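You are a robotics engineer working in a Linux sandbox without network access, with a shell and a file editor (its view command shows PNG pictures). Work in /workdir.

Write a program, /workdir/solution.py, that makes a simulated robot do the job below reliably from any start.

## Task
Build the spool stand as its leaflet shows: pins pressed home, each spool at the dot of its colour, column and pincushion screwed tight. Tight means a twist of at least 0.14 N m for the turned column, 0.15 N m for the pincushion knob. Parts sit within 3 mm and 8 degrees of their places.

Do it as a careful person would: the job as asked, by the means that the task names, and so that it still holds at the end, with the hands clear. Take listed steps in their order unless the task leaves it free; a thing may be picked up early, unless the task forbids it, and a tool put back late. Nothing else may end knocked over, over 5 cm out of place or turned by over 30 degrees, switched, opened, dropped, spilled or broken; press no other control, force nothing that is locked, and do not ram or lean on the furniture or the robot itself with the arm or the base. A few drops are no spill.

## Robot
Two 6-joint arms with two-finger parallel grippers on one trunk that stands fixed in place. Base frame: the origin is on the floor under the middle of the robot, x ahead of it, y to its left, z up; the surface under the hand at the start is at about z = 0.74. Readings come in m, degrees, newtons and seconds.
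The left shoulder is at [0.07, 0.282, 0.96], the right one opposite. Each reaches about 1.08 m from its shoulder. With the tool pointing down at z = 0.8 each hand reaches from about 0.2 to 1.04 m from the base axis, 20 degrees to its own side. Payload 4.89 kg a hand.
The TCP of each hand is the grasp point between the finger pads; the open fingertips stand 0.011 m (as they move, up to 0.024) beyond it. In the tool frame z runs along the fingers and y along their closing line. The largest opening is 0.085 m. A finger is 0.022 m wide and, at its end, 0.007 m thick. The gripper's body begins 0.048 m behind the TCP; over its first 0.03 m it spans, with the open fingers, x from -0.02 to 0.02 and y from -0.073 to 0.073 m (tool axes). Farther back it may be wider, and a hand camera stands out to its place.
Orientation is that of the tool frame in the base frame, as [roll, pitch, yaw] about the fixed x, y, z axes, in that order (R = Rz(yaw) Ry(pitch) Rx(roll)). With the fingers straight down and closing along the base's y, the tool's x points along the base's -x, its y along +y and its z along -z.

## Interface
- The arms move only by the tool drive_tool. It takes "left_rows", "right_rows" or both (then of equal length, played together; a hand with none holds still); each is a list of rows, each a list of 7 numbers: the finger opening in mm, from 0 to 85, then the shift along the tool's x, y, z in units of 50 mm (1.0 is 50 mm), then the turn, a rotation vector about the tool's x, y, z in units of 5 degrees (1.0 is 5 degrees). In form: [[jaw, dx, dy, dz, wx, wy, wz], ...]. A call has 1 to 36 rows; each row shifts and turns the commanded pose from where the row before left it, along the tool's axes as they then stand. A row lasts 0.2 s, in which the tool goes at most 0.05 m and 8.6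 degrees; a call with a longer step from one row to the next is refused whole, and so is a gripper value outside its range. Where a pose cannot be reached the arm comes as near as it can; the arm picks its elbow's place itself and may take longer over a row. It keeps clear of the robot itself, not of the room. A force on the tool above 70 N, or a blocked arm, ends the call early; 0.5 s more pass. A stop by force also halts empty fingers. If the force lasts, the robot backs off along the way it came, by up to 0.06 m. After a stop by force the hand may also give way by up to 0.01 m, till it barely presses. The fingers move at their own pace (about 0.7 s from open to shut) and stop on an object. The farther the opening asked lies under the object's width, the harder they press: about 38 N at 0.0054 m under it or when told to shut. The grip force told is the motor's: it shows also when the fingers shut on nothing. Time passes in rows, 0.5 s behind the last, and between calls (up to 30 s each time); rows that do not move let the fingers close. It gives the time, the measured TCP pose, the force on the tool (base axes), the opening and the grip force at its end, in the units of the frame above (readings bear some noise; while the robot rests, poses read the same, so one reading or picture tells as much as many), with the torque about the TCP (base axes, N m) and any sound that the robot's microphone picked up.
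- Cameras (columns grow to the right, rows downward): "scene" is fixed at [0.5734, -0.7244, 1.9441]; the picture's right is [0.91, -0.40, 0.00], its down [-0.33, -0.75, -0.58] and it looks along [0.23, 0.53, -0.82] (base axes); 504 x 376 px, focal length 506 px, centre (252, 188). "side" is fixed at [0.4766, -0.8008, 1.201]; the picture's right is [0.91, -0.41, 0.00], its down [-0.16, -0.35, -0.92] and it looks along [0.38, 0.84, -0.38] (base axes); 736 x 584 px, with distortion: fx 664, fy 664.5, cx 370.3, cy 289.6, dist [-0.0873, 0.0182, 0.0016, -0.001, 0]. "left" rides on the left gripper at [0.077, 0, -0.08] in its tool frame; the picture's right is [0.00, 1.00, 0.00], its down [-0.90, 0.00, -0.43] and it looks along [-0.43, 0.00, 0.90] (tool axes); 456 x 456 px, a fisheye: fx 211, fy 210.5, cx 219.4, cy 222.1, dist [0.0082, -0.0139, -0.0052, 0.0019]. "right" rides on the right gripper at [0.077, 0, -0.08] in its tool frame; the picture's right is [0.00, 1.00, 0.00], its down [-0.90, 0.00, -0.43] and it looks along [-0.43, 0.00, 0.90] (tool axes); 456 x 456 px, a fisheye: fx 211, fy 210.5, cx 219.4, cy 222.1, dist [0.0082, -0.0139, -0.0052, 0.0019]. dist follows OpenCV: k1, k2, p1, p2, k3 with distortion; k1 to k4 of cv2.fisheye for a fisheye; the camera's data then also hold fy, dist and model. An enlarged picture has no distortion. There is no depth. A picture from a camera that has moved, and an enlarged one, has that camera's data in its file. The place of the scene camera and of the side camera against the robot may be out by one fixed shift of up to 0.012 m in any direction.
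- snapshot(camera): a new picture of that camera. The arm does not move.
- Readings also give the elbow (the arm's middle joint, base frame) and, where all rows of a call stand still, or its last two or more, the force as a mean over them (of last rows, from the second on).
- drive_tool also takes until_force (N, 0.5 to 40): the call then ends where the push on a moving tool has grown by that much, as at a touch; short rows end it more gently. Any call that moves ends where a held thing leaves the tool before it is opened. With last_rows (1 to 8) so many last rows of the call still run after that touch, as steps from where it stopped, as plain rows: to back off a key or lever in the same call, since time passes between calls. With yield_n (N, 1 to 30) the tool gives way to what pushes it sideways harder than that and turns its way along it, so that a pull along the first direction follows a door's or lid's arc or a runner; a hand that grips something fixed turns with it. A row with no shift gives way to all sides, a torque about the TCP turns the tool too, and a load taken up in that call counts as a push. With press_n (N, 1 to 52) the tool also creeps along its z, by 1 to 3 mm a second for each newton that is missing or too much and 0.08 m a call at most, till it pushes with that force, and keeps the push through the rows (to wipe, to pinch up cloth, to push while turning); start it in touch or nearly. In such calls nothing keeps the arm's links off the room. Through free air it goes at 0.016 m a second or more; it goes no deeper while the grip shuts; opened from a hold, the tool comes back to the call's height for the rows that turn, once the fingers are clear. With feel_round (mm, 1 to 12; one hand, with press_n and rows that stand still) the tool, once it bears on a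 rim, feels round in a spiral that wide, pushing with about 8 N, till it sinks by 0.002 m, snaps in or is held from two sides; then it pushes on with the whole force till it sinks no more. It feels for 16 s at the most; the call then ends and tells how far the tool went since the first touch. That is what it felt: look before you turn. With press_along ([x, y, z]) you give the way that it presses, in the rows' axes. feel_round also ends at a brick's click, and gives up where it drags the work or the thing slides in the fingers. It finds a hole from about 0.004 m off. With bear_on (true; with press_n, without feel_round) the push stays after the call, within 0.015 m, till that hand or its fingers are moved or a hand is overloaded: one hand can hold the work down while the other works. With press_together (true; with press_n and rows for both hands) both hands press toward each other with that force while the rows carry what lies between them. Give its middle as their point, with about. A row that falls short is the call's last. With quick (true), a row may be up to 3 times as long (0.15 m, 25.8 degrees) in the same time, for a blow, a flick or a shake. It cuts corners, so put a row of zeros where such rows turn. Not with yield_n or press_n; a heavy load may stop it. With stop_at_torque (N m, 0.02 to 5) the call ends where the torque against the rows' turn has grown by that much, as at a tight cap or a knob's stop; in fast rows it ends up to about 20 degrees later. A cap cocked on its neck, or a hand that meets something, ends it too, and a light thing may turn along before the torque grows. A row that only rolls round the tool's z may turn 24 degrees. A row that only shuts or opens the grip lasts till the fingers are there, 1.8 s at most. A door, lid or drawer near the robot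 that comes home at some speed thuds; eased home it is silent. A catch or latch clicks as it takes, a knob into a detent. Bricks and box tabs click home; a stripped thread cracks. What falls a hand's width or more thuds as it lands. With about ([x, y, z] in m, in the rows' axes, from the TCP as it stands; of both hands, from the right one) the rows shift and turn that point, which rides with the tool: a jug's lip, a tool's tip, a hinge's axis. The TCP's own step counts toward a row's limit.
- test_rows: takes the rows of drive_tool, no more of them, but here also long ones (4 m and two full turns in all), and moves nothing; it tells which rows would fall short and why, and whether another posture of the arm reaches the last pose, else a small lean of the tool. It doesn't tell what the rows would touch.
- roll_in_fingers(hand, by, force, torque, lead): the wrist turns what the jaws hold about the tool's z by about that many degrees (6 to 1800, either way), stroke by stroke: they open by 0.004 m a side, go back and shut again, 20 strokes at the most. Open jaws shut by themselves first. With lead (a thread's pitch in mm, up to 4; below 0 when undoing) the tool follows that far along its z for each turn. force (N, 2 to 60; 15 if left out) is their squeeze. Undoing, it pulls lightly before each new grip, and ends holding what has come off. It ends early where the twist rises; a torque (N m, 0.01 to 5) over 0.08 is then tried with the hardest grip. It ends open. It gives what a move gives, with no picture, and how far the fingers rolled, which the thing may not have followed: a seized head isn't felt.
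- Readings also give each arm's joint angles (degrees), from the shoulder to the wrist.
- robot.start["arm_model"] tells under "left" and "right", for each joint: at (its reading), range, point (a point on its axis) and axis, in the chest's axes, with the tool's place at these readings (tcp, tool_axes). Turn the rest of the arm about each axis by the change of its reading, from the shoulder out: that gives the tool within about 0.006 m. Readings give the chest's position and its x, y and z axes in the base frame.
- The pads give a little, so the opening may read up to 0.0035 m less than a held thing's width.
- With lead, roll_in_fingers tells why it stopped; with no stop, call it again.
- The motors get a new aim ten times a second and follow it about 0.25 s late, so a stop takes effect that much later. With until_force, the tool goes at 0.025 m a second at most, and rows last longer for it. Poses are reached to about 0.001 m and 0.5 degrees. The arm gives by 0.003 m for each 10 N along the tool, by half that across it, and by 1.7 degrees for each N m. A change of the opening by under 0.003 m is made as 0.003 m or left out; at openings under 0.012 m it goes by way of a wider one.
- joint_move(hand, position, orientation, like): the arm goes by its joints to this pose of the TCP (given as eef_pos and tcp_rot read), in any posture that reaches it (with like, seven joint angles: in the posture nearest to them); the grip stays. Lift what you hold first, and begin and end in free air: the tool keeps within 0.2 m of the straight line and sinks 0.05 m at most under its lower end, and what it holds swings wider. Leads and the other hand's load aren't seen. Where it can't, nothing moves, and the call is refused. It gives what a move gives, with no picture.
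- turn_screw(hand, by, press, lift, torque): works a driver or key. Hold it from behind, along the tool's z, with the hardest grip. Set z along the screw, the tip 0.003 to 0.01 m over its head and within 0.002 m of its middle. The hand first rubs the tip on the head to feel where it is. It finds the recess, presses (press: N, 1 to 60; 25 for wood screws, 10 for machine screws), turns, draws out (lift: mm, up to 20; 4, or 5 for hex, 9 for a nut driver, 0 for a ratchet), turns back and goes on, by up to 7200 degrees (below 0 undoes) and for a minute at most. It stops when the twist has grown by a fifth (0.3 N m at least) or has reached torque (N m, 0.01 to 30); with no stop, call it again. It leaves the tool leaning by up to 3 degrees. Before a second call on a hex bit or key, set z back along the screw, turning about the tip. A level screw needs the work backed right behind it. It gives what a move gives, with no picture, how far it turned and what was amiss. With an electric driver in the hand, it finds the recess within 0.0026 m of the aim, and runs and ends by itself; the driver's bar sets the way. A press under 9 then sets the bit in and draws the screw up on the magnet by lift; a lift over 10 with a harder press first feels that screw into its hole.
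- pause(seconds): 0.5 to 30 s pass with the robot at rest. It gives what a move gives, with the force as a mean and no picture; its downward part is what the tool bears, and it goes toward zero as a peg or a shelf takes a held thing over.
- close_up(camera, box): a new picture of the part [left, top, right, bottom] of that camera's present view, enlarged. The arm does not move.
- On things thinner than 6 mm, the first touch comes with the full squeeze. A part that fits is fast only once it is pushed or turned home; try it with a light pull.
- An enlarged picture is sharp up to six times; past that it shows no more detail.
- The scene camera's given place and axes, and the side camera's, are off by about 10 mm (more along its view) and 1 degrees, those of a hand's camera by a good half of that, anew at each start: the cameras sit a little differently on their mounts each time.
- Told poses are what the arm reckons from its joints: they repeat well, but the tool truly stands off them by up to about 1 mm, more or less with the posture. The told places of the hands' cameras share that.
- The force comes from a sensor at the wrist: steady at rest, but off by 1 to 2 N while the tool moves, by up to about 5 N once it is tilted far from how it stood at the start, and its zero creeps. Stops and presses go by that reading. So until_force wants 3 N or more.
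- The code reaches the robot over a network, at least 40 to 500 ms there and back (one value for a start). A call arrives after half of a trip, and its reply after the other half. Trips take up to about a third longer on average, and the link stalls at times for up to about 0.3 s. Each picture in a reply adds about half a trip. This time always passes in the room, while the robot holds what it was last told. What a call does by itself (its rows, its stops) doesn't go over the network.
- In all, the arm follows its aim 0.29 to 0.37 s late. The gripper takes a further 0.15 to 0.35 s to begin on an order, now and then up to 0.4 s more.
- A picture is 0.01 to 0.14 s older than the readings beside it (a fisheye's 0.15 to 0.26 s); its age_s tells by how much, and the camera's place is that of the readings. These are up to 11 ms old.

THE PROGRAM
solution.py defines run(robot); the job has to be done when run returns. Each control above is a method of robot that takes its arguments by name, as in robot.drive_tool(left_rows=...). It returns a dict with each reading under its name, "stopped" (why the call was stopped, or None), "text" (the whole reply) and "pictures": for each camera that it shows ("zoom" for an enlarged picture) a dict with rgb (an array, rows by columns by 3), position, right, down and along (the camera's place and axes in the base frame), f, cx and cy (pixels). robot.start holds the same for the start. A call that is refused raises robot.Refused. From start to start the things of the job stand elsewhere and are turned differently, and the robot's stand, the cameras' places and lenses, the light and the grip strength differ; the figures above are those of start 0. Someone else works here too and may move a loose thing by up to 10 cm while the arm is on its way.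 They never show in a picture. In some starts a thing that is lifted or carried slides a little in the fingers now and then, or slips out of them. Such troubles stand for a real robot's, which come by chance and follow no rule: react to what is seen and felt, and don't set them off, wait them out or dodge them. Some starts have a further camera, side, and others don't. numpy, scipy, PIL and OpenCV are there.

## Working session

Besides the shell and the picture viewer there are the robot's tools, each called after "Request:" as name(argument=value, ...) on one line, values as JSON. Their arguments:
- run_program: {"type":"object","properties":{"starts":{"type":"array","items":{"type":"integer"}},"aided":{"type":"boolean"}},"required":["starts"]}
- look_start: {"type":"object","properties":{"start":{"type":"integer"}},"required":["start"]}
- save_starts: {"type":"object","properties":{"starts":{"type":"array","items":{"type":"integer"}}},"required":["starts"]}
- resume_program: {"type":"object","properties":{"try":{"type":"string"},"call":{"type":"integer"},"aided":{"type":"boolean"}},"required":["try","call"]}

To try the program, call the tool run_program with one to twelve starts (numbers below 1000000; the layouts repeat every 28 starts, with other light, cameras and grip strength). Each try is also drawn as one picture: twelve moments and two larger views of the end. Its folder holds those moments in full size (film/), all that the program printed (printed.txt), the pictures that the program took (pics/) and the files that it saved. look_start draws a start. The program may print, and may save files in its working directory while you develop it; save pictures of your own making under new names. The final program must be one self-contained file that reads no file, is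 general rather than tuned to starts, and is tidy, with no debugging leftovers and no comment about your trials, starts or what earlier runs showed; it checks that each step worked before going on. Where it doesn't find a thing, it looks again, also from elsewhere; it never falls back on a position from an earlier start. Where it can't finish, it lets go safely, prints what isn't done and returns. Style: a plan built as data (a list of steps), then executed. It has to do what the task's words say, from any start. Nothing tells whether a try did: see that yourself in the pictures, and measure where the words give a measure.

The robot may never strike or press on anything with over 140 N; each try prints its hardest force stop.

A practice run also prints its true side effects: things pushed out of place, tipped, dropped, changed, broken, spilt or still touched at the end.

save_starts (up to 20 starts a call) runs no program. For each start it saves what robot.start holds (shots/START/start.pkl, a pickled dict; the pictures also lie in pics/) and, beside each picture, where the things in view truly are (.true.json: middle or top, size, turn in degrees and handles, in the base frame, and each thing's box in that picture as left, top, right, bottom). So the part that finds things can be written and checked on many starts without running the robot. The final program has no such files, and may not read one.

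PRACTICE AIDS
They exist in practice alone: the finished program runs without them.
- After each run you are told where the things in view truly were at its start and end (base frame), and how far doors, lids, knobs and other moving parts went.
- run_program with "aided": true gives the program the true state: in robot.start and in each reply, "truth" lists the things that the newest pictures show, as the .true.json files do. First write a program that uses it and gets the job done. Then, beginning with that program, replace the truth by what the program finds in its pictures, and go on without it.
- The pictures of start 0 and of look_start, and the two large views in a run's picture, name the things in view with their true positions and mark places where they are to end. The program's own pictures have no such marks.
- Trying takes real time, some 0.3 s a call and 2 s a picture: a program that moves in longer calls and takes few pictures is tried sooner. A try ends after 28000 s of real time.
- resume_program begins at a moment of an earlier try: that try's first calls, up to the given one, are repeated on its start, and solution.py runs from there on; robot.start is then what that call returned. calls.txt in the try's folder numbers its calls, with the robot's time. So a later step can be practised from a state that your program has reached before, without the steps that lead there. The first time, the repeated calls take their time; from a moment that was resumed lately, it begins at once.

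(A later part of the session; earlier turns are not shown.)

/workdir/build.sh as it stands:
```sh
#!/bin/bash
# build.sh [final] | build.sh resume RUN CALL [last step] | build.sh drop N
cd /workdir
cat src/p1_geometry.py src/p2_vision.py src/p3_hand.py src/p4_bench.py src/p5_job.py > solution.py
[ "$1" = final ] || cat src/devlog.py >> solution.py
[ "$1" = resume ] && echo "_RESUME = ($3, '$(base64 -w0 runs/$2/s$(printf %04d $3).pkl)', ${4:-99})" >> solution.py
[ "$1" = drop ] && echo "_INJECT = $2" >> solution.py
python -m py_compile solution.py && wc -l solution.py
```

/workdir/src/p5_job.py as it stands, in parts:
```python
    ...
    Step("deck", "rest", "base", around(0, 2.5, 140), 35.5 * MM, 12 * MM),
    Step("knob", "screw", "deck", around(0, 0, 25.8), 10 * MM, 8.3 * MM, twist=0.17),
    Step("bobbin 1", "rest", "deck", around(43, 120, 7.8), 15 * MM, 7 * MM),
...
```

```bash
cd /workdir && W=200 ./lg 011_start204 262 300 | head -70; echo ------; W=200 ./lg 011_start208 515 570 | head -80; echo -----;  W=200 ./lg 010_start20 545 575 | head -40
```

```text
[262 554s] r n3 [577.6 79.5 894.1] roll 24.9 F [ 0.9 -0.7 -0.3] Tz 0.03 gap 31.3 
[263 560s] r n29 {until_force: 4} [578.5 79.6 817.9] roll 24.8 F [0.7 0.2 0.7] Tz 0.0 gap 31.3 STOP29 force
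[263 560s] left -0.0
[263 560s] release red spool at [579.3 79.6 764. ]
[264 561s] r n1 [578.5 79.6 817.8] roll 24.8 F [0.7 0.1 0.1] Tz 0.0 gap 46.4 
[266 564s] fit base share 0.83 moved [-0.4 -0. -0.2] turned [ 0. 0. -0.] at [629.5 60.9 751.8] truth-est [ 0.5 0.1 -0.3]
[267 564s] fit red spool share 0.93 moved [0.6 0.3 0. ] turned [ 0. 0.1 -0. ] at [579.5 79.8 788.6] truth-est [-0.5 0.2 0.4]
[267 564s] STEP yellow spool
[267 564s] take yellow spool right slant -15 for rest [596.1 18.5 763.8]
[269 570s] settle yellow spool score 0.77 moved [ 0.8 -1.2 -0.2] at [ 854.1 -116.4 764.4] truth-est [-1.1 0.4 0.6]
[270 572s] r n3 [ 853.4 -116.4 853.6] roll -3.3 F [0.9 0. 0.1] Tz 0.01 gap 46.4 
[271 574s] r n3 [ 853.3 -116.3 853.7] roll -3.3 F [ 0.7 -0.4 -0.1] Tz 0.03 gap 46.4 
[272 577s] r n14 {until_force: 5} [ 853.6 -116.4 794.6] roll -3.3 F [0.8 0.3 0.6] Tz 0.02 gap 46.4 
[273 579s] r n1 [ 853.6 -116.4 794.8] roll -3.3 F [0.2 0.3 0. ] Tz 0.01 gap 32.1 
[274 579s] fit yellow spool in hand share 0.90 moved [-0.2 -0.2 -0. ] turned [ 0.2 0.1 -0.3] at [ 854.3 -116.4 764.5] truth-est [-1.3 -0.6 0.5]
[274 579s] free: 0.93 [ 0.2 0. -0.3]
[276 584s] r n15 [731.2 -34.2 955. ] roll -14.1 F [ 0.4 0.2 -0.5] Tz -0.01 gap 0.0 STOP7 the held thing left the tool; the commanded pose is now the measured one {heard: thud, stopped in row 7 (right 
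[276 584s] TROUBLE the yellow spool slipped out of the fingers
[276 584s] PREPARE
[277 585s] r n1 [731.1 -34. 955.3] roll -14.2 F [ 0.1 0. -0.2] Tz 0.01 gap 20.0 
[280 593s] l n1 [ 483.7 259.8 1180.9] roll 3.7 F [ 0. -0.6 0.3] Tz 0.0 gap 85.3 
[289 601s] r n1 [ 484.5 -260.4 1179.2] roll 4.3 F [ 1.3 -0.3 -0.6] Tz 0.02 gap 84.8 
[295 601s] recognise leaflet 0.65 [1049.2 -335.3 781.5] tipped 0
[295 601s] fit base share 0.79 moved [ 0.2 -0.4 0.1] turned [0. 0. 0.1] at [629.7 60.4 751.8] truth-est [ 0.3 0.6 -0.3]
[295 601s] fit base share 0.83 moved [0.2 0.5 0.1] turned [ 0. 0. -0.] at [629.9 61. 751.9] truth-est [ 0.1 0. -0.4]
[295 601s] recognise base 1.00 [629.9 61. 751.9] tipped 0
[295 601s] recognise rack 0.87 [817.4 171.3 752.9] tipped 0
[295 601s] recognise deck 0.72 [877.6 400. 752.8] tipped 0
[295 601s] recognise yellow spool 0.67 [806.6 -80. 764.7] tipped 0
[295 601s] recognise green spool 0.79 [ 819.5 -398.3 764.4] tipped 0
[295 601s] recognise blue spool 0.79 [ 787.6 -192.1 764.4] tipped 0
[295 601s] recognise pink spool 0.73 [ 704.3 -259.7 764.5] tipped 0
[295 601s] recognise knob 0.72 [ 695.9 -384.7 758.8] tipped 0
[295 601s] recognise bobbin 1 0.59 [ 913.8 -343.5 745.7] tipped 0
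[295 601s] recognise bobbin 2 0.53 [ 759.1 -250.3 745.7] tipped 0
[295 601s] recognise thimble 0.58 [820.1 32.5 751. ] tipped 0
[295 601s] STEP yellow spool
[295 601s] take yellow spool right slant -15 for rest [596.6 18.6 763.9]
[297 616s] settle yellow spool score 0.81 moved [ 0.2 0.8 -0.3] at [806.8 -79.2 764.4] truth-est [-0.8 0.2 0.6]
[298 618s] r n3 [805.6 -80.2 864.2] roll -0.2 F [ 0.5 -0.3 -0.3] Tz 0.02 gap 45.9 
[299 622s] r n17 {until_force: 5} [805.8 -80.1 794.1] roll -0.2 F [ 0.7 -0.1 0.2] Tz 0.03 gap 45.9 
[300 623s] r n1 [805.8 -80. 794.4] roll -0.2 F [ 0.3 -0.1 0.7] Tz 0.02 gap 31.6 
------
[515 987s] recognise leaflet 0.64 [1072. -84.5 781.1] tipped 0
[515 987s] fit base share 0.71 moved [ 1.2 -0.8 0.1] turned [0. 0. 2.4] at [653.9 119.5 752.2] truth-est [-0.9 -0.5 -0.7]
[515 987s] fit base share 0.78 moved [ 0. -0.9 -0. ] turned [0. 0. 0.] at [653.9 118.6 752.2] truth-est [-0.9 0.4 -0.7]
[515 987s] recognise base 1.00 [653.9 118.6 752.2] tipped 0
[515 987s] recognise rack 0.89 [709.9 372.1 752.7] tipped 0
[515 987s] recognise bobbin 1 0.62 [ 785.6 -113.5 745.8] tipped 0
[515 987s] recognise bobbin 2 0.60 [ 902.7 -179.3 745.7] tipped 0
[515 987s] recognise thimble 0.54 [732.9 4.8 751.1] tipped 0
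[519 999s] fit knob in hand share 0.63 moved [0.4 0.3 0. ] turned [0.6 0.5 0. ] at [610.6 -59.2 793.4] truth-est [ 0.4 -0.8 -3.4]
[519 999s] free: 0.83 [-1.7 -0.4 3.3]
[520 1001s] l n3 [610.7 -60.9 784.5] roll 4.3 F [-0.1 -1. 0.8] Tz -0.03 gap 47.1 
[521 1002s] l n3 [610.6 -61. 784.4] roll 4.3 F [-0.6 -1.2 0.7] Tz -0.02 gap 47.1 
[522 1005s] l n10 {until_force: 4} [610.5 -61. 768. ] roll 4.3 F [ 0.2 -0.9 2. ] Tz 0.0 gap 47.1 STOP8 force
[522 1005s] left 3.5
[522 1005s] release knob at [610. -60. 740.]
[523 1006s] l n1 [610.5 -61. 768. ] roll 4.3 F [ 0.1 -0.8 1.3] Tz 0.0 gap 62.0 
[524 1008s] STEP knob
[524 1008s] take knob left slant 0 for screw [653.9 118.6 906. ]
[526 1012s] settle knob score 0.65 moved [-0.4 0.7 -0.3] at [609.6 -59.3 758.5] truth-est [ 1.4 -1.7 0.5]
[527 1014s] l n3 [609.6 -59.6 837.7] roll 3.9 F [ 0.3 -0.8 0.8] Tz 0.01 gap 62.0 
[528 1018s] l n17 {until_force: 5} [610. -59.7 767.4] roll 3.9 F [ 0. -0.6 0.8] Tz 0.01 gap 62.0 
[529 1020s] l n1 [610. -59.8 767.6] roll 3.9 F [ 0. -0.7 0.9] Tz 0.02 gap 47.1 
[530 1020s] fit knob in hand share 0.81 moved [-2.7 -0.1 -0. ] turned [-0.3 -0.1 -0. ] at [611.8 -60.9 758.5] truth-est [-0.8 -0.1 0.5]
[530 1020s] free: 0.84 [ 0.2 0. -0.4]
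[532 1024s] l n13 [642. 30.1 950.7] roll 0.4 F [-0.1 -0.7 0.6] Tz -0.01 gap 6.8 STOP7 the held thing left the tool; the commanded pose is now the measured one {stopped in row 7 (left hand): the held t
[532 1024s] TROUBLE the knob slipped out of the fingers
[532 1024s] PREPARE
[533 1026s] l n1 [642. 30.2 951. ] roll 0.4 F [ 0. -1.3 0.5] Tz -0.01 gap 26.7 
[535 1031s] l n1 [ 483.8 259.7 1180.4] roll 4.3 F [-0.2 -1.7 0.4] Tz 0.14 gap 85.3 
[549 1036s] recognise leaflet 0.65 [1072. -84.4 781.2] tipped 0
[549 1036s] fit base share 0.75 moved [-0.5 1. 0. ] turned [0. 0. 0.1] at [653.3 119.5 752.3] truth-est [-0.3 -0.5 -0.8]
[549 1036s] fit base share 0.75 moved [ 0.4 -1. -0. ] turned [0. 0. 0.] at [653.8 118.6 752.2] truth-est [-0.8 0.4 -0.7]
[549 1036s] recognise base 1.00 [653.8 118.6 752.2] tipped 0
[549 1036s] recognise rack 0.89 [709.1 371.8 752.6] tipped 0
[549 1036s] recognise knob 0.44 [ 494.9 -209.8 759. ] tipped 0
[549 1036s] recognise bobbin 1 0.61 [ 785.6 -113.6 745.8] tipped 0
[549 1036s] recognise bobbin 2 0.60 [ 902.8 -179.4 745.7] tipped 0
[549 1036s] recognise thimble 0.50 [732.8 4.8 751.2] tipped 0
[565 1054s] recognise knob 0.00 
-----
[545 1172s] l n5 [812.3 315.2 848.1] roll 1.0 F [ 0.2 0. -0.9] Tz 0.0 gap 6.1
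[546 1174s] l n3 [812.3 315.2 848.2] roll 1.0 F [ 0.2 0.1 -0.8] Tz 0.0 gap 6.1
[547 1177s] l n12 {until_force: 4} [812.9 314.9 818.2] roll 1.0 F [-0.5 0.2 -0.9] Tz 0.01 gap 6.1
[547 1177s] left -2.1
[547 1177s] left -2.1
[547 1177s] left -2.1
[547 1177s] left -2.1
[547 1177s] left -2.1
[547 1177s] left -2.1
[547 1177s] left -2.1
[547 1177s] left -2.1
[547 1177s] release pin 3 left to go -2.1
[548 1178s] l n1 [812.9 314.9 818.2] roll 1.0 F [-0.5 0.2 -0.9] Tz 0.01 gap 24.1
[549 1180s] l n7 [812.8 315.1 888. ] roll 1.0 F [ 0. -0.2 -1.1] Tz -0.02 gap 24.1
[549 1180s] STEP pin 3
[549 1180s] take pin 3 left slant 0 for press [666.4 178.8 750.2]
[550 1183s] l n4 [812. 314.7 890.7] roll 1.1 F [-0.8 0.2 -1.4] Tz -0.01 gap 24.1
[551 1183s] settle pin 3 score 0.47 moved [4.6 0.2 0.1] at [817.1 315.1 781.1] truth-est [-6.1 0.9 -0.1]
[552 1185s] l n3 [817.2 315.4 881.3] roll 1.1 F [ 0.4 -0.5 -0.8] Tz 0.02 gap 24.1
[553 1186s] l n3 [817.2 315.3 881.4] roll 1.1 F [ 0.4 -0.3 -0.6] Tz 0.01 gap 24.1
[554 1190s] l n14 {until_force: 5} [817. 314.9 821.3] roll 1.1 F [ 0.3 0.4 -0.5] Tz -0.01 gap 24.1
[555 1191s] l n1 [817. 315. 821.3] roll 0.9 F [ 0. 0.8 -0.2] Tz 0.01 gap 6.1
[556 1191s] fit pin 3 in hand share 0.61 moved [ 0.8 0. -0.4] turned [-0.2 -0.5 -0. ] at [816.2 315.1 781.5] truth-est [-5.2 0.9 -0.5]
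[557 1193s] l n5 [817. 314.9 851.7] roll 0.9 F [-0.6 -0.1 -0.9] Tz -0.01 gap 6.1
[558 1196s] l n12 [666.8 179.3 883.4] roll 42.9 F [ 0.2 -0.1 -1.4] Tz 0.0 gap 0.0 STOP12 the held thing left the tool; the commanded pose is now the measured one {left_mean force: [0.63, -0.04, -1.87]
[558 1196s] TROUBLE the left hand did not arrive: STOP12 the held thing left the tool; the commanded pose is now the measured one
[558 1196s] PREPARE
[559 1197s] l n3 [667. 179.2 883.6] roll 42.9 F [ 0.1 -0.2 -1.4] Tz 0.0 gap 0.0
[560 1199s] l n1 [667. 179.2 883.6] roll 42.9 F [-0.1 -0.3 -1.5] Tz 0.01 gap 24.1
[561 1200s] r n3 [ 420.4 -401. 1099.8] roll -18.4 F [-1.1 1.4 0.8] Tz 0.0 gap 85.3
[562 1201s] r n1 [ 420.4 -401. 1099.8] roll -18.4 F [-1.3 1.3 0.9] Tz 0.0 gap 85.3
[563 1204s] l n12 [ 483.4 259.3 1179.2] roll 4.4 F [-0.6 -0.2 0. ] Tz 0.0 gap 85.3
[570 1207s] l n7 [ 419.7 400.5 1099.7] roll -19.0 F [-0.2 -0.9 -0.6] Tz -0.01 gap 85.3
[571 1209s] r n7 [ 485.1 -260.8 1179.7] roll 4.2 F [-1.2 2.1 0.7] Tz -0.13 gap 85.3
```

```bash
cd /workdir && sed -i 's/10 \* MM, 8.3 \* MM, twist=0.17)/10 * MM, 8.3 * MM, twist=0.19)/' src/p5_job.py && grep -n "twist=0" src/p5_job.py && ./build.sh drop 2 && tail -1 solution.py && mkdir -p src_v4 && cp src/* src_v4/
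```

```text
24:    Step("column", "screw", "base", around(0, 0, 24), 13 * MM, 9.5 * MM, twist=0.22),
30:    Step("knob", "screw", "deck", around(0, 0, 25.8), 10 * MM, 8.3 * MM, twist=0.19),
1824 solution.py
_INJECT = 2
```

Request:
run_program(starts=[400,401,402,403,404,405,406,407,408,409,410,411], aided=true)

```text
start 400: the program ran to its end; ended at 1483 s after 641 calls; force stops 0; side effects: none; picture: runs/013_start400/film.png
truly, at the start (base frame, m): spool stand base middle [0.629, 0.061, 0.758], turned -111.0 degrees; red quilting spool middle [0.824, -0.308, 0.765], turned 12.0 degrees; yellow quilting spool middle [0.853, -0.116, 0.765], turned 15.0 degrees; green quilting spool middle [0.818, -0.399, 0.765], turned -134.0 degrees; blue quilting spool middle [0.786, -0.193, 0.765], turned 170.0 degrees; pink quilting spool middle [0.703, -0.26, 0.765], turned 52.0 degrees; bobbin deck middle [0.877, 0.401, 0.753], turned 68.0 degrees; steel thimble middle [0.82, 0.032, 0.751], turned 133.0 degrees; full bobbin middle [0.913, -0.345, 0.746], turned -111.0 degrees; full bobbin middle [0.759, -0.25, 0.746], turned 111.0 degrees; turned column middle [0.944, 0.074, 0.756], turned 114.0 degrees; pincushion knob middle [0.695, -0.386, 0.759], turned -132.0 degrees; brass spool pin middle [0.803, 0.249, 0.781], turned -170.0 degrees; brass spool pin middle [0.81, 0.21, 0.781], turned -170.0 degrees; brass spool pin middle [0.817, 0.171, 0.781], turned -170.0 degrees; brass spool pin middle [0.824, 0.131, 0.781], turned -170.0 degrees
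truly, at the end (base frame, m): spool stand base middle [0.631, 0.059, 0.758], turned -112.0 degrees; red quilting spool middle [0.581, 0.079, 0.789], turned 20.0 degrees; yellow quilting spool middle [0.596, 0.018, 0.789], turned 66.0 degrees; green quilting spool middle [0.66, 0.013, 0.789], turned -2.0 degrees; blue quilting spool middle [0.685, 0.072, 0.789], turned 4.0 degrees; pink quilting spool middle [0.636, 0.114, 0.789], turned -42.0 degrees; bobbin deck middle [0.632, 0.059, 0.892], turned -114.0 degrees; steel thimble middle [0.865, 0.022, 0.749], turned -68.0 degrees; full bobbin middle [0.637, 0.016, 0.893], turned -14.0 degrees; full bobbin middle [0.666, 0.085, 0.893], turned 178.0 degrees; turned column middle [0.631, 0.059, 0.84], turned -156.0 degrees; pincushion knob middle [0.631, 0.059, 0.924], turned -110.0 degrees; brass spool pin middle [0.636, 0.113, 0.785], turned 130.0 degrees; brass spool pin middle [0.684, 0.072, 0.785], turned 134.0 degrees; brass spool pin middle [0.66, 0.013, 0.785], turned -165.0 degrees; brass spool pin middle [0.596, 0.018, 0.785], turned 155.0 degrees
column: the column slipped out of the fingers
pin 3: the pin 3 slipped out of the fingers
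thimble: the thimble is not where it was
thimble: the thimble is not where it was
thimble: the thimble is not where it was
thimble: no free way for the arm
thimble: no free way for the arm
thimble: no free way for the arm
thimble: no free way for the arm
Not done: thimble
no free way for the arm

start 401: the program ran to its end; ended at 1722 s after 796 calls; force stops 0; side effects: none; picture: runs/013_start401/film.png
truly, at the start (base frame, m): spool stand base middle [0.738, 0.088, 0.758], turned 131.0 degrees; red quilting spool middle [0.974, -0.153, 0.765], turned 119.0 degrees; yellow quilting spool middle [0.735, -0.069, 0.765], turned 62.0 degrees; green quilting spool middle [0.806, -0.209, 0.765], turned 3.0 degrees; blue quilting spool middle [0.87, -0.102, 0.765], turned -170.0 degrees; pink quilting spool middle [0.676, -0.155, 0.765], turned 16.0 degrees; bobbin deck middle [0.957, 0.374, 0.753], turned 17.0 degrees; steel thimble middle [0.855, -0.335, 0.751], turned 15.0 degrees; full bobbin middle [0.937, -0.02, 0.746], turned -114.0 degrees; full bobbin middle [0.649, -0.073, 0.746], turned -159.0 degrees; turned column middle [0.977, 0.174, 0.756], turned -127.0 degrees; pincushion knob middle [0.629, -0.267, 0.759], turned -113.0 degrees; brass spool pin middle [0.764, 0.422, 0.781], turned -168.0 degrees; brass spool pin middle [0.773, 0.383, 0.781], turned -168.0 degrees; brass spool pin middle [0.781, 0.344, 0.781], turned -168.0 degrees; brass spool pin middle [0.79, 0.305, 0.781], turned -168.0 degrees
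truly, at the end (base frame, m): spool stand base middle [0.701, 0.061, 0.758], turned 130.0 degrees; red quilting spool middle [0.743, 0.096, 0.789], turned 38.0 degrees; yellow quilting spool middle [0.681, 0.111, 0.789], turned 54.0 degrees; green quilting spool middle [0.647, 0.057, 0.789], turned 37.0 degrees; blue quilting spool middle [0.689, 0.008, 0.789], turned -109.0 degrees; pink quilting spool middle [0.748, 0.032, 0.789], turned -13.0 degrees; bobbin deck middle [0.702, 0.061, 0.892], turned 132.0 degrees; steel thimble middle [0.855, -0.335, 0.751], turned 15.0 degrees; full bobbin middle [0.937, -0.02, 0.746], turned -114.0 degrees; full bobbin middle [0.649, -0.073, 0.746], turned -159.0 degrees; turned column middle [0.701, 0.061, 0.84], turned -16.0 degrees; pincushion knob middle [0.895, -0.267, 0.759], turned 177.0 degrees; brass spool pin middle [0.747, 0.032, 0.785], turned -62.0 degrees; brass spool pin middle [0.689, 0.008, 0.785], turned 166.0 degrees; brass spool pin middle [0.647, 0.057, 0.785], turned 93.0 degrees; brass spool pin middle [0.681, 0.111, 0.785], turned 81.0 degrees
base: the right camera did not see the base well
base: the right camera did not see the base well
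pink spool: the pink spool slipped out of the fingers
knob: the knob slipped out of the fingers
knob: the fingers missed the knob
knob: the fingers missed the knob
knob: the fingers missed the knob
knob: the fingers missed the knob
knob: the fingers missed the knob
knob: the fingers missed the knob
Not done: knob, bobbin 1, bobbin 2, thimble

start 402: the program ran to its end; ended at 1326 s after 597 calls; force stops 0; side effects: none; picture: runs/013_start402/film.png
truly, at the start (base frame, m): spool stand base middle [0.747, -0.01, 0.758], turned 94.0 degrees; red quilting spool middle [0.958, -0.402, 0.765], turned -36.0 degrees; yellow quilting spool middle [0.891, -0.029, 0.765], turned 18.0 degrees; green quilting spool middle [0.819, -0.482, 0.765], turned -138.0 degrees; blue quilting spool middle [0.787, -0.181, 0.765], turned -23.0 degrees; pink quilting spool middle [0.773, -0.328, 0.765], turned 0.0 degrees; bobbin deck middle [0.91, 0.343, 0.753], turned 21.0 degrees; steel thimble middle [0.976, -0.043, 0.751], turned -43.0 degrees; full bobbin middle [1.048, -0.111, 0.746], turned -124.0 degrees; full bobbin middle [0.702, -0.396, 0.746], turned 32.0 degrees; turned column middle [0.963, 0.128, 0.756], turned -1.0 degrees; pincushion knob middle [1.03, -0.178, 0.759], turned -59.0 degrees; brass spool pin middle [0.738, 0.329, 0.781], turned -165.0 degrees; brass spool pin middle [0.748, 0.29, 0.781], turned -165.0 degrees; brass spool pin middle [0.758, 0.252, 0.781], turned -165.0 degrees; brass spool pin middle [0.769, 0.213, 0.781], turned -165.0 degrees
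truly, at the end (base frame, m): spool stand base middle [0.747, -0.011, 0.758], turned 93.0 degrees; red quilting spool middle [0.802, -0.008, 0.789], turned 25.0 degrees; yellow quilting spool middle [0.761, 0.041, 0.789], turned -72.0 degrees; green quilting spool middle [0.701, 0.019, 0.789], turned 98.0 degrees; blue quilting spool middle [0.705, -0.045, 0.789], turned 1.0 degrees; pink quilting spool middle [0.767, -0.062, 0.789], turned 110.0 degrees; bobbin deck middle [0.747, -0.011, 0.892], turned 93.0 degrees; steel thimble middle [0.79, -0.01, 0.898], turned -85.0 degrees; full bobbin middle [0.727, -0.049, 0.893], turned -76.0 degrees; full bobbin middle [0.723, 0.025, 0.893], turned -11.0 degrees; turned column middle [0.747, -0.011, 0.84], turned -36.0 degrees; pincushion knob middle [0.747, -0.011, 0.924], turned -73.0 degrees; brass spool pin middle [0.767, -0.061, 0.785], turned -85.0 degrees; brass spool pin middle [0.705, -0.045, 0.785], turned 130.0 degrees; brass spool pin middle [0.702, 0.019, 0.785], turned -108.0 degrees; brass spool pin middle [0.761, 0.041, 0.785], turned -165.0 degrees
red spool: the red spool slipped out of the fingers
green spool: the green spool slipped out of the fingers
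The spool stand is built.

start 403: the program ran to its end; ended at 1467 s after 707 calls; force stops 0; side effects: none; picture: runs/013_start403/film.png
truly, at the start (base frame, m): spool stand base middle [0.886, 0.061, 0.758], turned 66.0 degrees; red quilting spool middle [0.788, -0.215, 0.765], turned 174.0 degrees; yellow quilting spool middle [0.737, 0.061, 0.765], turned 102.0 degrees; green quilting spool middle [0.667, -0.281, 0.765], turned 171.0 degrees; blue quilting spool middle [0.855, -0.092, 0.765], turned -40.0 degrees; pink quilting spool middle [0.648, -0.093, 0.765], turned 152.0 degrees; bobbin deck middle [1.013, 0.381, 0.753], turned 98.0 degrees; steel thimble middle [0.99, -0.335, 0.751], turned 130.0 degrees; full bobbin middle [0.856, -0.292, 0.746], turned -146.0 degrees; full bobbin middle [0.648, 0.116, 0.746], turned 116.0 degrees; turned column middle [0.996, 0.262, 0.756], turned 155.0 degrees; pincushion knob middle [0.955, -0.28, 0.759], turned -95.0 degrees; brass spool pin middle [0.841, 0.463, 0.781], turned 174.0 degrees; brass spool pin middle [0.836, 0.424, 0.781], turned 174.0 degrees; brass spool pin middle [0.832, 0.384, 0.781], turned 174.0 degrees; brass spool pin middle [0.828, 0.344, 0.781], turned 174.0 degrees
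truly, at the end (base frame, m): spool stand base middle [0.741, -0.001, 0.758], turned 65.0 degrees; red quilting spool middle [0.79, -0.025, 0.789], turned -61.0 degrees; yellow quilting spool middle [0.778, 0.038, 0.789], turned 90.0 degrees; green quilting spool middle [0.714, 0.046, 0.789], turned 139.0 degrees; blue quilting spool middle [0.688, -0.012, 0.789], turned -29.0 degrees; pink quilting spool middle [0.734, -0.055, 0.789], turned 23.0 degrees; bobbin deck middle [0.741, -0.001, 0.892], turned 67.0 degrees; steel thimble middle [0.781, -0.018, 0.898], turned 177.0 degrees; full bobbin middle [0.706, -0.027, 0.893], turned -108.0 degrees; full bobbin middle [0.735, 0.042, 0.893], turned -178.0 degrees; turned column middle [0.741, -0.001, 0.84], turned 45.0 degrees; pincushion knob middle [0.741, -0.001, 0.924], turned -91.0 degrees; brass spool pin middle [0.79, -0.025, 0.785], turned 125.0 degrees; brass spool pin middle [0.778, 0.038, 0.785], turned -14.0 degrees; brass spool pin middle [0.715, 0.046, 0.785], turned -151.0 degrees; brass spool pin middle [0.688, -0.012, 0.785], turned -139.0 degrees
base: the fingers missed the base
column: the column slipped out of the fingers
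pink spool: the pink spool slipped out of the fingers
thimble: the thimble slipped out of the fingers
thimble: the thimble cannot be taken and set down
thimble: the thimble cannot be taken and set down
thimble: the thimble cannot be taken and set down
The spool stand is built.

start 404: the program ran to its end; ended at 1610 s after 681 calls; force stops 0; side effects: none; picture: runs/013_start404/film.png
truly, at the start (base frame, m): spool stand base middle [0.875, 0.128, 0.758], turned 12.0 degrees; red quilting spool middle [0.856, -0.154, 0.765], turned -178.0 degrees; yellow quilting spool middle [0.66, 0.005, 0.765], turned -60.0 degrees; green quilting spool middle [0.574, -0.102, 0.765], turned -8.0 degrees; blue quilting spool middle [0.926, -0.065, 0.765], turned 169.0 degrees; pink quilting spool middle [0.872, -0.009, 0.765], turned 93.0 degrees; bobbin deck middle [1.033, 0.411, 0.753], turned 161.0 degrees; steel thimble middle [0.732, 0.005, 0.751], turned 47.0 degrees; full bobbin middle [0.901, -0.18, 0.746], turned -119.0 degrees; full bobbin middle [0.785, -0.114, 0.746], turned -14.0 degrees; turned column middle [0.863, 0.32, 0.756], turned -140.0 degrees; pincushion knob middle [0.785, -0.022, 0.759], turned -90.0 degrees; brass spool pin middle [0.662, 0.437, 0.781], turned -144.0 degrees; brass spool pin middle [0.685, 0.404, 0.781], turned -144.0 degrees; brass spool pin middle [0.709, 0.372, 0.781], turned -144.0 degrees; brass spool pin middle [0.732, 0.339, 0.781], turned -144.0 degrees
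truly, at the end (base frame, m): spool stand base middle [0.652, 0.118, 0.758], turned 14.0 degrees; red quilting spool middle [0.665, 0.065, 0.789], turned -118.0 degrees; yellow quilting spool middle [0.706, 0.115, 0.789], turned -99.0 degrees; green quilting spool middle [0.672, 0.169, 0.789], turned -60.0 degrees; blue quilting spool middle [0.609, 0.153, 0.789], turned 145.0 degrees; pink quilting spool middle [0.605, 0.089, 0.789], turned 110.0 degrees; bobbin deck middle [0.783, 0.1, 0.754], turned 97.0 degrees; steel thimble middle [0.732, 0.005, 0.751], turned 47.0 degrees; full bobbin middle [0.901, -0.18, 0.746], turned -119.0 degrees; full bobbin middle [0.785, -0.114, 0.746], turned -14.0 degrees; turned column middle [0.652, 0.118, 0.84], turned 64.0 degrees; pincushion knob middle [0.785, -0.022, 0.759], turned -90.0 degrees; brass spool pin middle [0.605, 0.089, 0.785], turned -57.0 degrees; brass spool pin middle [0.61, 0.153, 0.785], turned -100.0 degrees; brass spool pin middle [0.672, 0.169, 0.785], turned -172.0 degrees; brass spool pin middle [0.706, 0.115, 0.785], turned 117.0 degrees
pin 5: the pin 5 slipped out of the fingers
blue spool: the fingers missed the blue spool
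deck: the deck slipped out of the fingers
deck: the fingers missed the deck
deck: the deck is not where it was
deck: the fingers missed the deck
deck: the deck is not where it was
deck: the fingers missed the deck
deck: the fingers missed the deck
Not done: deck, knob, bobbin 1, bobbin 2, thimble

start 405: the program ran to its end; ended at 972 s after 502 calls; force stops 0; side effects: none; picture: runs/013_start405/film.png
truly, at the start (base frame, m): spool stand base middle [0.862, 0.007, 0.758], turned -2.0 degrees; red quilting spool middle [0.848, -0.286, 0.765], turned 176.0 degrees; yellow quilting spool middle [0.793, -0.144, 0.765], turned 164.0 degrees; green quilting spool middle [0.65, -0.376, 0.765], turned -122.0 degrees; blue quilting spool middle [0.895, -0.119, 0.765], turned 57.0 degrees; pink quilting spool middle [0.849, -0.213, 0.765], turned 163.0 degrees; bobbin deck middle [0.831, 0.366, 0.753], turned 40.0 degrees; steel thimble middle [0.67, -0.15, 0.751], turned 107.0 degrees; full bobbin middle [0.919, -0.302, 0.746], turned -78.0 degrees; full bobbin middle [0.901, -0.183, 0.746], turned 142.0 degrees; turned column middle [0.875, 0.21, 0.756], turned -175.0 degrees; pincushion knob middle [0.668, 0.016, 0.759], turned 78.0 degrees; brass spool pin middle [0.649, 0.257, 0.781], turned -169.0 degrees; brass spool pin middle [0.657, 0.217, 0.781], turned -169.0 degrees; brass spool pin middle [0.665, 0.178, 0.781], turned -169.0 degrees; brass spool pin middle [0.673, 0.139, 0.781], turned -169.0 degrees
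truly, at the end (base frame, m): spool stand base middle [0.721, -0.02, 0.758], turned -4.0 degrees; red quilting spool middle [0.862, -0.257, 0.756], turned -86.0 degrees; yellow quilting spool middle [0.793, -0.144, 0.765], turned 164.0 degrees; green quilting spool middle [0.65, -0.376, 0.765], turned -122.0 degrees; blue quilting spool middle [0.895, -0.119, 0.765], turned 57.0 degrees; pink quilting spool middle [0.849, -0.213, 0.765], turned 163.0 degrees; bobbin deck middle [0.831, 0.366, 0.753], turned 40.0 degrees; steel thimble middle [0.67, -0.15, 0.751], turned 107.0 degrees; full bobbin middle [0.919, -0.302, 0.746], turned -78.0 degrees; full bobbin middle [0.901, -0.183, 0.746], turned 142.0 degrees; turned column middle [0.721, -0.02, 0.84], turned -32.0 degrees; pincushion knob middle [0.611, -0.15, 0.759], turned 59.0 degrees; brass spool pin middle [0.669, -0.033, 0.785], turned 179.0 degrees; brass spool pin middle [0.692, 0.025, 0.785], turned 92.0 degrees; brass spool pin middle [0.756, 0.021, 0.785], turned 21.0 degrees; brass spool pin middle [0.771, -0.04, 0.785], turned -111.0 degrees
base: the fingers missed the base
red spool: the red spool slipped out of the fingers
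red spool: the red spool cannot be taken and set down
red spool: the red spool cannot be taken and set down
red spool: the red spool cannot be taken and set down
red spool: the red spool cannot be taken and set down
red spool: the red spool cannot be taken and set down
red spool: the red spool cannot be taken and set down
Not done: red spool, yellow spool, green spool, blue spool, pink spool, deck, knob, bobbin 1, bobbin 2, thimble

start 406: the program ran to its end; ended at 1416 s after 571 calls; force stops 0; side effects: none; picture: runs/013_start406/film.png
truly, at the start (base frame, m): spool stand base middle [0.753, 0.047, 0.758], turned -162.0 degrees; red quilting spool middle [0.862, -0.244, 0.765], turned -173.0 degrees; yellow quilting spool middle [0.915, -0.053, 0.765], turned 166.0 degrees; green quilting spool middle [0.724, -0.286, 0.765], turned -142.0 degrees; blue quilting spool middle [0.756, -0.107, 0.765], turned 100.0 degrees; pink quilting spool middle [0.845, -0.145, 0.765], turned 162.0 degrees; bobbin deck middle [0.855, 0.435, 0.753], turned 74.0 degrees; steel thimble middle [0.91, -0.181, 0.751], turned -68.0 degrees; full bobbin middle [1.014, -0.099, 0.746], turned -52.0 degrees; full bobbin middle [0.898, -0.406, 0.746], turned -23.0 degrees; turned column middle [0.965, 0.255, 0.756], turned -120.0 degrees; pincushion knob middle [0.862, 0.201, 0.759], turned -28.0 degrees; brass spool pin middle [0.716, 0.363, 0.781], turned 180.0 degrees; brass spool pin middle [0.716, 0.323, 0.781], turned 180.0 degrees; brass spool pin middle [0.715, 0.283, 0.781], turned 180.0 degrees; brass spool pin middle [0.715, 0.243, 0.781], turned 180.0 degrees
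truly, at the end (base frame, m): spool stand base middle [0.723, 0.027, 0.758], turned -163.0 degrees; red quilting spool middle [0.707, 0.08, 0.789], turned 143.0 degrees; yellow quilting spool middle [0.668, 0.028, 0.789], turned 179.0 degrees; green quilting spool middle [0.705, -0.024, 0.789], turned -71.0 degrees; blue quilting spool middle [0.766, -0.006, 0.789], turned -132.0 degrees; pink quilting spool middle [0.768, 0.059, 0.789], turned -52.0 degrees; bobbin deck middle [0.723, 0.027, 0.892], turned -161.0 degrees; steel thimble middle [0.709, 0.067, 0.898], turned -139.0 degrees; full bobbin middle [0.695, -0.006, 0.893], turned -17.0 degrees; full bobbin middle [0.765, 0.019, 0.893], turned -38.0 degrees; turned column middle [0.723, 0.027, 0.84], turned -29.0 degrees; pincushion knob middle [0.723, 0.027, 0.924], turned -72.0 degrees; brass spool pin middle [0.768, 0.058, 0.785], turned 65.0 degrees; brass spool pin middle [0.766, -0.006, 0.785], turned -127.0 degrees; brass spool pin middle [0.705, -0.024, 0.785], turned 161.0 degrees; brass spool pin middle [0.669, 0.029, 0.785], turned 104.0 degrees
pink spool: the pink spool slipped out of the fingers
bobbin 2: the bobbin 2 slipped out of the fingers
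thimble: the thimble is not where it was
The spool stand is built.

start 407: the program ran to its end; ended at 1427 s after 603 calls; force stops 0; side effects: none; picture: runs/013_start407/film.png
truly, at the start (base frame, m): spool stand base middle [0.74, 0.1, 0.758], turned -127.0 degrees; red quilting spool middle [0.94, -0.192, 0.765], turned -13.0 degrees; yellow quilting spool middle [0.758, -0.088, 0.765], turned 75.0 degrees; green quilting spool middle [0.897, -0.257, 0.765], turned 132.0 degrees; blue quilting spool middle [0.967, 0.018, 0.765], turned 157.0 degrees; pink quilting spool middle [0.828, -0.068, 0.765], turned 56.0 degrees; bobbin deck middle [0.971, 0.35, 0.753], turned -98.0 degrees; steel thimble middle [0.755, -0.34, 0.751], turned 93.0 degrees; full bobbin middle [0.989, 0.123, 0.746], turned 40.0 degrees; full bobbin middle [0.97, -0.245, 0.746], turned -22.0 degrees; turned column middle [0.96, 0.234, 0.756], turned 58.0 degrees; pincushion knob middle [0.691, -0.066, 0.759], turned -115.0 degrees; brass spool pin middle [0.805, 0.438, 0.781], turned -170.0 degrees; brass spool pin middle [0.812, 0.398, 0.781], turned -170.0 degrees; brass spool pin middle [0.819, 0.359, 0.781], turned -170.0 degrees; brass spool pin middle [0.826, 0.319, 0.781], turned -170.0 degrees
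truly, at the end (base frame, m): spool stand base middle [0.703, 0.062, 0.758], turned -130.0 degrees; red quilting spool middle [0.661, 0.097, 0.789], turned -111.0 degrees; yellow quilting spool middle [0.657, 0.033, 0.789], turned 92.0 degrees; green quilting spool middle [0.715, 0.009, 0.789], turned -123.0 degrees; blue quilting spool middle [0.757, 0.058, 0.789], turned 33.0 degrees; pink quilting spool middle [0.723, 0.113, 0.789], turned -26.0 degrees; bobbin deck middle [0.703, 0.062, 0.892], turned -132.0 degrees; steel thimble middle [0.671, 0.09, 0.898], turned 52.0 degrees; full bobbin middle [0.694, 0.02, 0.893], turned 134.0 degrees; full bobbin middle [0.744, 0.075, 0.893], turned -4.0 degrees; turned column middle [0.703, 0.062, 0.84], turned -174.0 degrees; pincushion knob middle [0.703, 0.062, 0.924], turned 157.0 degrees; brass spool pin middle [0.723, 0.113, 0.785], turned 98.0 degrees; brass spool pin middle [0.756, 0.058, 0.785], turned -34.0 degrees; brass spool pin middle [0.716, 0.01, 0.785], turned -166.0 degrees; brass spool pin middle [0.657, 0.034, 0.785], turned 122.0 degrees
red spool: the red spool slipped out of the fingers
deck: the deck slipped out of the fingers
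The spool stand is built.

start 408: the program ran to its end; ended at 939 s after 449 calls; force stops 0; side effects: none; picture: runs/013_start408/film.png
truly, at the start (base frame, m): spool stand base middle [0.85, 0.04, 0.758], turned -90.0 degrees; red quilting spool middle [0.793, -0.265, 0.765], turned 179.0 degrees; yellow quilting spool middle [0.775, -0.137, 0.765], turned -148.0 degrees; green quilting spool middle [0.726, -0.329, 0.765], turned -130.0 degrees; blue quilting spool middle [0.953, -0.166, 0.765], turned 177.0 degrees; pink quilting spool middle [0.651, -0.137, 0.765], turned -14.0 degrees; bobbin deck middle [1.09, 0.238, 0.753], turned 153.0 degrees; steel thimble middle [0.863, -0.27, 0.751], turned 157.0 degrees; full bobbin middle [0.981, -0.275, 0.746], turned -171.0 degrees; full bobbin middle [0.834, -0.342, 0.746], turned 97.0 degrees; turned column middle [0.889, 0.199, 0.756], turned 170.0 degrees; pincushion knob middle [0.87, -0.094, 0.759], turned 31.0 degrees; brass spool pin middle [0.86, 0.408, 0.781], turned 159.0 degrees; brass spool pin middle [0.845, 0.371, 0.781], turned 159.0 degrees; brass spool pin middle [0.831, 0.333, 0.781], turned 159.0 degrees; brass spool pin middle [0.816, 0.296, 0.781], turned 159.0 degrees
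truly, at the end (base frame, m): spool stand base middle [0.741, 0.0, 0.758], turned -89.0 degrees; red quilting spool middle [0.793, -0.265, 0.765], turned 179.0 degrees; yellow quilting spool middle [0.775, -0.137, 0.765], turned -148.0 degrees; green quilting spool middle [0.726, -0.329, 0.765], turned -130.0 degrees; blue quilting spool middle [0.953, -0.166, 0.765], turned 177.0 degrees; pink quilting spool middle [0.651, -0.137, 0.765], turned -14.0 degrees; bobbin deck middle [1.09, 0.238, 0.753], turned 153.0 degrees; steel thimble middle [0.863, -0.27, 0.751], turned 157.0 degrees; full bobbin middle [0.981, -0.275, 0.746], turned -171.0 degrees; full bobbin middle [0.834, -0.342, 0.746], turned 97.0 degrees; turned column middle [0.741, 0.0, 0.84], turned -37.0 degrees; pincushion knob middle [0.87, -0.094, 0.759], turned 31.0 degrees; brass spool pin middle [0.688, 0.0, 0.785], turned 61.0 degrees; brass spool pin middle [0.725, -0.051, 0.785], turned 132.0 degrees; brass spool pin middle [0.786, -0.031, 0.785], turned 113.0 degrees; brass spool pin middle [0.819, 0.046, 0.743], turned 35.0 degrees
column: the column slipped out of the fingers
pin 4: the pin 4 slipped out of the fingers
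pin 4: the pin 4 cannot be taken and set down
pin 4: the pin 4 cannot be taken and set down
pin 4: the pin 4 cannot be taken and set down
pin 4: the pin 4 cannot be taken and set down
pin 4: the pin 4 cannot be taken and set down
pin 4: the pin 4 cannot be taken and set down
Not done: pin 4, pin 5, red spool, yellow spool, green spool, blue spool, pink spool, deck, knob, bobbin 1, bobbin 2, thimble

start 409: the program ran to its end; ended at 1375 s after 618 calls; force stops 0; side effects: none; picture: runs/013_start409/film.png
truly, at the start (base frame, m): spool stand base middle [0.772, 0.01, 0.758], turned 158.0 degrees; red quilting spool middle [0.853, -0.234, 0.765], turned 109.0 degrees; yellow quilting spool middle [0.713, -0.21, 0.765], turned -100.0 degrees; green quilting spool middle [0.856, -0.43, 0.765], turned -179.0 degrees; blue quilting spool middle [0.937, -0.076, 0.765], turned 174.0 degrees; pink quilting spool middle [0.786, -0.174, 0.765], turned 158.0 degrees; bobbin deck middle [0.88, 0.327, 0.753], turned -95.0 degrees; steel thimble middle [0.765, -0.301, 0.751], turned 39.0 degrees; full bobbin middle [0.96, -0.139, 0.746], turned 126.0 degrees; full bobbin middle [0.867, -0.137, 0.746], turned -156.0 degrees; turned column middle [1.024, 0.223, 0.756], turned 18.0 degrees; pincushion knob middle [0.931, -0.256, 0.759], turned 158.0 degrees; brass spool pin middle [0.732, 0.314, 0.781], turned 154.0 degrees; brass spool pin middle [0.714, 0.278, 0.781], turned 154.0 degrees; brass spool pin middle [0.696, 0.242, 0.781], turned 154.0 degrees; brass spool pin middle [0.679, 0.206, 0.781], turned 154.0 degrees
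truly, at the end (base frame, m): spool stand base middle [0.741, 0.002, 0.758], turned 157.0 degrees; red quilting spool middle [0.762, 0.052, 0.789], turned 26.0 degrees; yellow quilting spool middle [0.7, 0.037, 0.789], turned -112.0 degrees; green quilting spool middle [0.695, -0.026, 0.789], turned -134.0 degrees; blue quilting spool middle [0.754, -0.051, 0.789], turned -90.0 degrees; pink quilting spool middle [0.795, -0.003, 0.789], turned 169.0 degrees; bobbin deck middle [0.741, 0.002, 0.892], turned 158.0 degrees; steel thimble middle [0.757, 0.042, 0.898], turned 119.0 degrees; full bobbin middle [0.767, -0.032, 0.893], turned -73.0 degrees; full bobbin middle [0.699, -0.003, 0.893], turned -163.0 degrees; turned column middle [0.741, 0.002, 0.84], turned 47.0 degrees; pincushion knob middle [0.741, 0.002, 0.924], turned 164.0 degrees; brass spool pin middle [0.762, 0.051, 0.785], turned 7.0 degrees; brass spool pin middle [0.7, 0.037, 0.785], turned 86.0 degrees; brass spool pin middle [0.695, -0.026, 0.785], turned 91.0 degrees; brass spool pin middle [0.753, -0.051, 0.785], turned 163.0 degrees
deck: the deck slipped out of the fingers
bobbin 2: the bobbin 2 slipped out of the fingers
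thimble: the thimble slipped out of the fingers
The spool stand is built.

start 410: the program ran to its end; ended at 1297 s after 565 calls; force stops 0; side effects: none; picture: runs/013_start410/film.png
truly, at the start (base frame, m): spool stand base middle [0.702, 0.06, 0.758], turned 111.0 degrees; red quilting spool middle [0.93, -0.25, 0.765], turned -101.0 degrees; yellow quilting spool middle [0.82, -0.103, 0.765], turned 87.0 degrees; green quilting spool middle [0.798, -0.386, 0.765], turned -91.0 degrees; blue quilting spool middle [0.978, -0.082, 0.765], turned 57.0 degrees; pink quilting spool middle [0.69, -0.198, 0.765], turned 145.0 degrees; bobbin deck middle [0.996, 0.372, 0.753], turned -125.0 degrees; steel thimble middle [0.878, -0.116, 0.751], turned -10.0 degrees; full bobbin middle [0.873, 0.012, 0.746], turned 85.0 degrees; full bobbin middle [0.767, -0.271, 0.746], turned 74.0 degrees; turned column middle [0.959, 0.204, 0.756], turned 16.0 degrees; pincushion knob middle [0.905, -0.401, 0.759], turned -35.0 degrees; brass spool pin middle [0.771, 0.389, 0.781], turned 168.0 degrees; brass spool pin middle [0.763, 0.35, 0.781], turned 168.0 degrees; brass spool pin middle [0.755, 0.311, 0.781], turned 168.0 degrees; brass spool pin middle [0.746, 0.272, 0.781], turned 168.0 degrees
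truly, at the end (base frame, m): spool stand base middle [0.702, 0.062, 0.758], turned 111.0 degrees; red quilting spool middle [0.752, 0.081, 0.789], turned -50.0 degrees; yellow quilting spool middle [0.699, 0.116, 0.789], turned 22.0 degrees; green quilting spool middle [0.649, 0.076, 0.789], turned -62.0 degrees; blue quilting spool middle [0.672, 0.016, 0.789], turned 113.0 degrees; pink quilting spool middle [0.736, 0.02, 0.789], turned -101.0 degrees; bobbin deck middle [0.702, 0.062, 0.892], turned 106.0 degrees; steel thimble middle [0.743, 0.075, 0.898], turned -10.0 degrees; full bobbin middle [0.691, 0.021, 0.893], turned 130.0 degrees; full bobbin middle [0.671, 0.093, 0.893], turned 30.0 degrees; turned column middle [0.702, 0.062, 0.84], turned 27.0 degrees; pincushion knob middle [0.702, 0.062, 0.924], turned -22.0 degrees; brass spool pin middle [0.753, 0.081, 0.785], turned -39.0 degrees; brass spool pin middle [0.699, 0.116, 0.785], turned 33.0 degrees; brass spool pin middle [0.65, 0.076, 0.785], turned -155.0 degrees; brass spool pin middle [0.672, 0.017, 0.785], turned -95.0 degrees
pin 3: the pin 3 slipped out of the fingers
yellow spool: the yellow spool slipped out of the fingers
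The spool stand is built.

start 411: the program ran to its end; ended at 1562 s after 681 calls; force stops 0; side effects: none; picture: runs/013_start411/film.png
truly, at the start (base frame, m): spool stand base middle [0.661, 0.164, 0.758], turned -68.0 degrees; red quilting spool middle [0.901, -0.23, 0.765], turned -41.0 degrees; yellow quilting spool middle [0.705, -0.011, 0.765], turned -175.0 degrees; green quilting spool middle [0.791, -0.237, 0.765], turned 166.0 degrees; blue quilting spool middle [0.794, -0.044, 0.765], turned 62.0 degrees; pink quilting spool middle [0.664, -0.092, 0.765], turned -152.0 degrees; bobbin deck middle [0.912, 0.469, 0.753], turned -112.0 degrees; steel thimble middle [0.885, -0.297, 0.751], turned 120.0 degrees; full bobbin middle [0.954, 0.079, 0.746], turned -121.0 degrees; full bobbin middle [0.849, -0.203, 0.746], turned -156.0 degrees; turned column middle [0.927, 0.194, 0.756], turned -67.0 degrees; pincushion knob middle [1.028, -0.319, 0.759], turned 96.0 degrees; brass spool pin middle [0.728, 0.482, 0.781], turned -157.0 degrees; brass spool pin middle [0.743, 0.445, 0.781], turned -157.0 degrees; brass spool pin middle [0.759, 0.408, 0.781], turned -157.0 degrees; brass spool pin middle [0.774, 0.371, 0.781], turned -157.0 degrees
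truly, at the end (base frame, m): spool stand base middle [0.639, 0.132, 0.758], turned -68.0 degrees; red quilting spool middle [0.589, 0.112, 0.789], turned 162.0 degrees; yellow quilting spool middle [0.643, 0.077, 0.789], turned -96.0 degrees; green quilting spool middle [0.691, 0.119, 0.789], turned 119.0 degrees; blue quilting spool middle [0.668, 0.178, 0.789], turned 8.0 degrees; pink quilting spool middle [0.604, 0.173, 0.789], turned -172.0 degrees; bobbin deck middle [0.639, 0.132, 0.892], turned -71.0 degrees; steel thimble middle [0.599, 0.118, 0.898], turned 140.0 degrees; full bobbin middle [0.672, 0.103, 0.893], turned 34.0 degrees; full bobbin middle [0.647, 0.174, 0.893], turned -77.0 degrees; turned column middle [0.639, 0.132, 0.84], turned -169.0 degrees; pincushion knob middle [0.639, 0.132, 0.924], turned 114.0 degrees; brass spool pin middle [0.604, 0.173, 0.785], turned 160.0 degrees; brass spool pin middle [0.668, 0.178, 0.785], turned 25.0 degrees; brass spool pin middle [0.692, 0.119, 0.785], turned -44.0 degrees; brass spool pin middle [0.643, 0.078, 0.785], turned -26.0 degrees
column: the fingers missed the column
red spool: the red spool slipped out of the fingers
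green spool: the green spool slipped out of the fingers
The spool stand is built.
```

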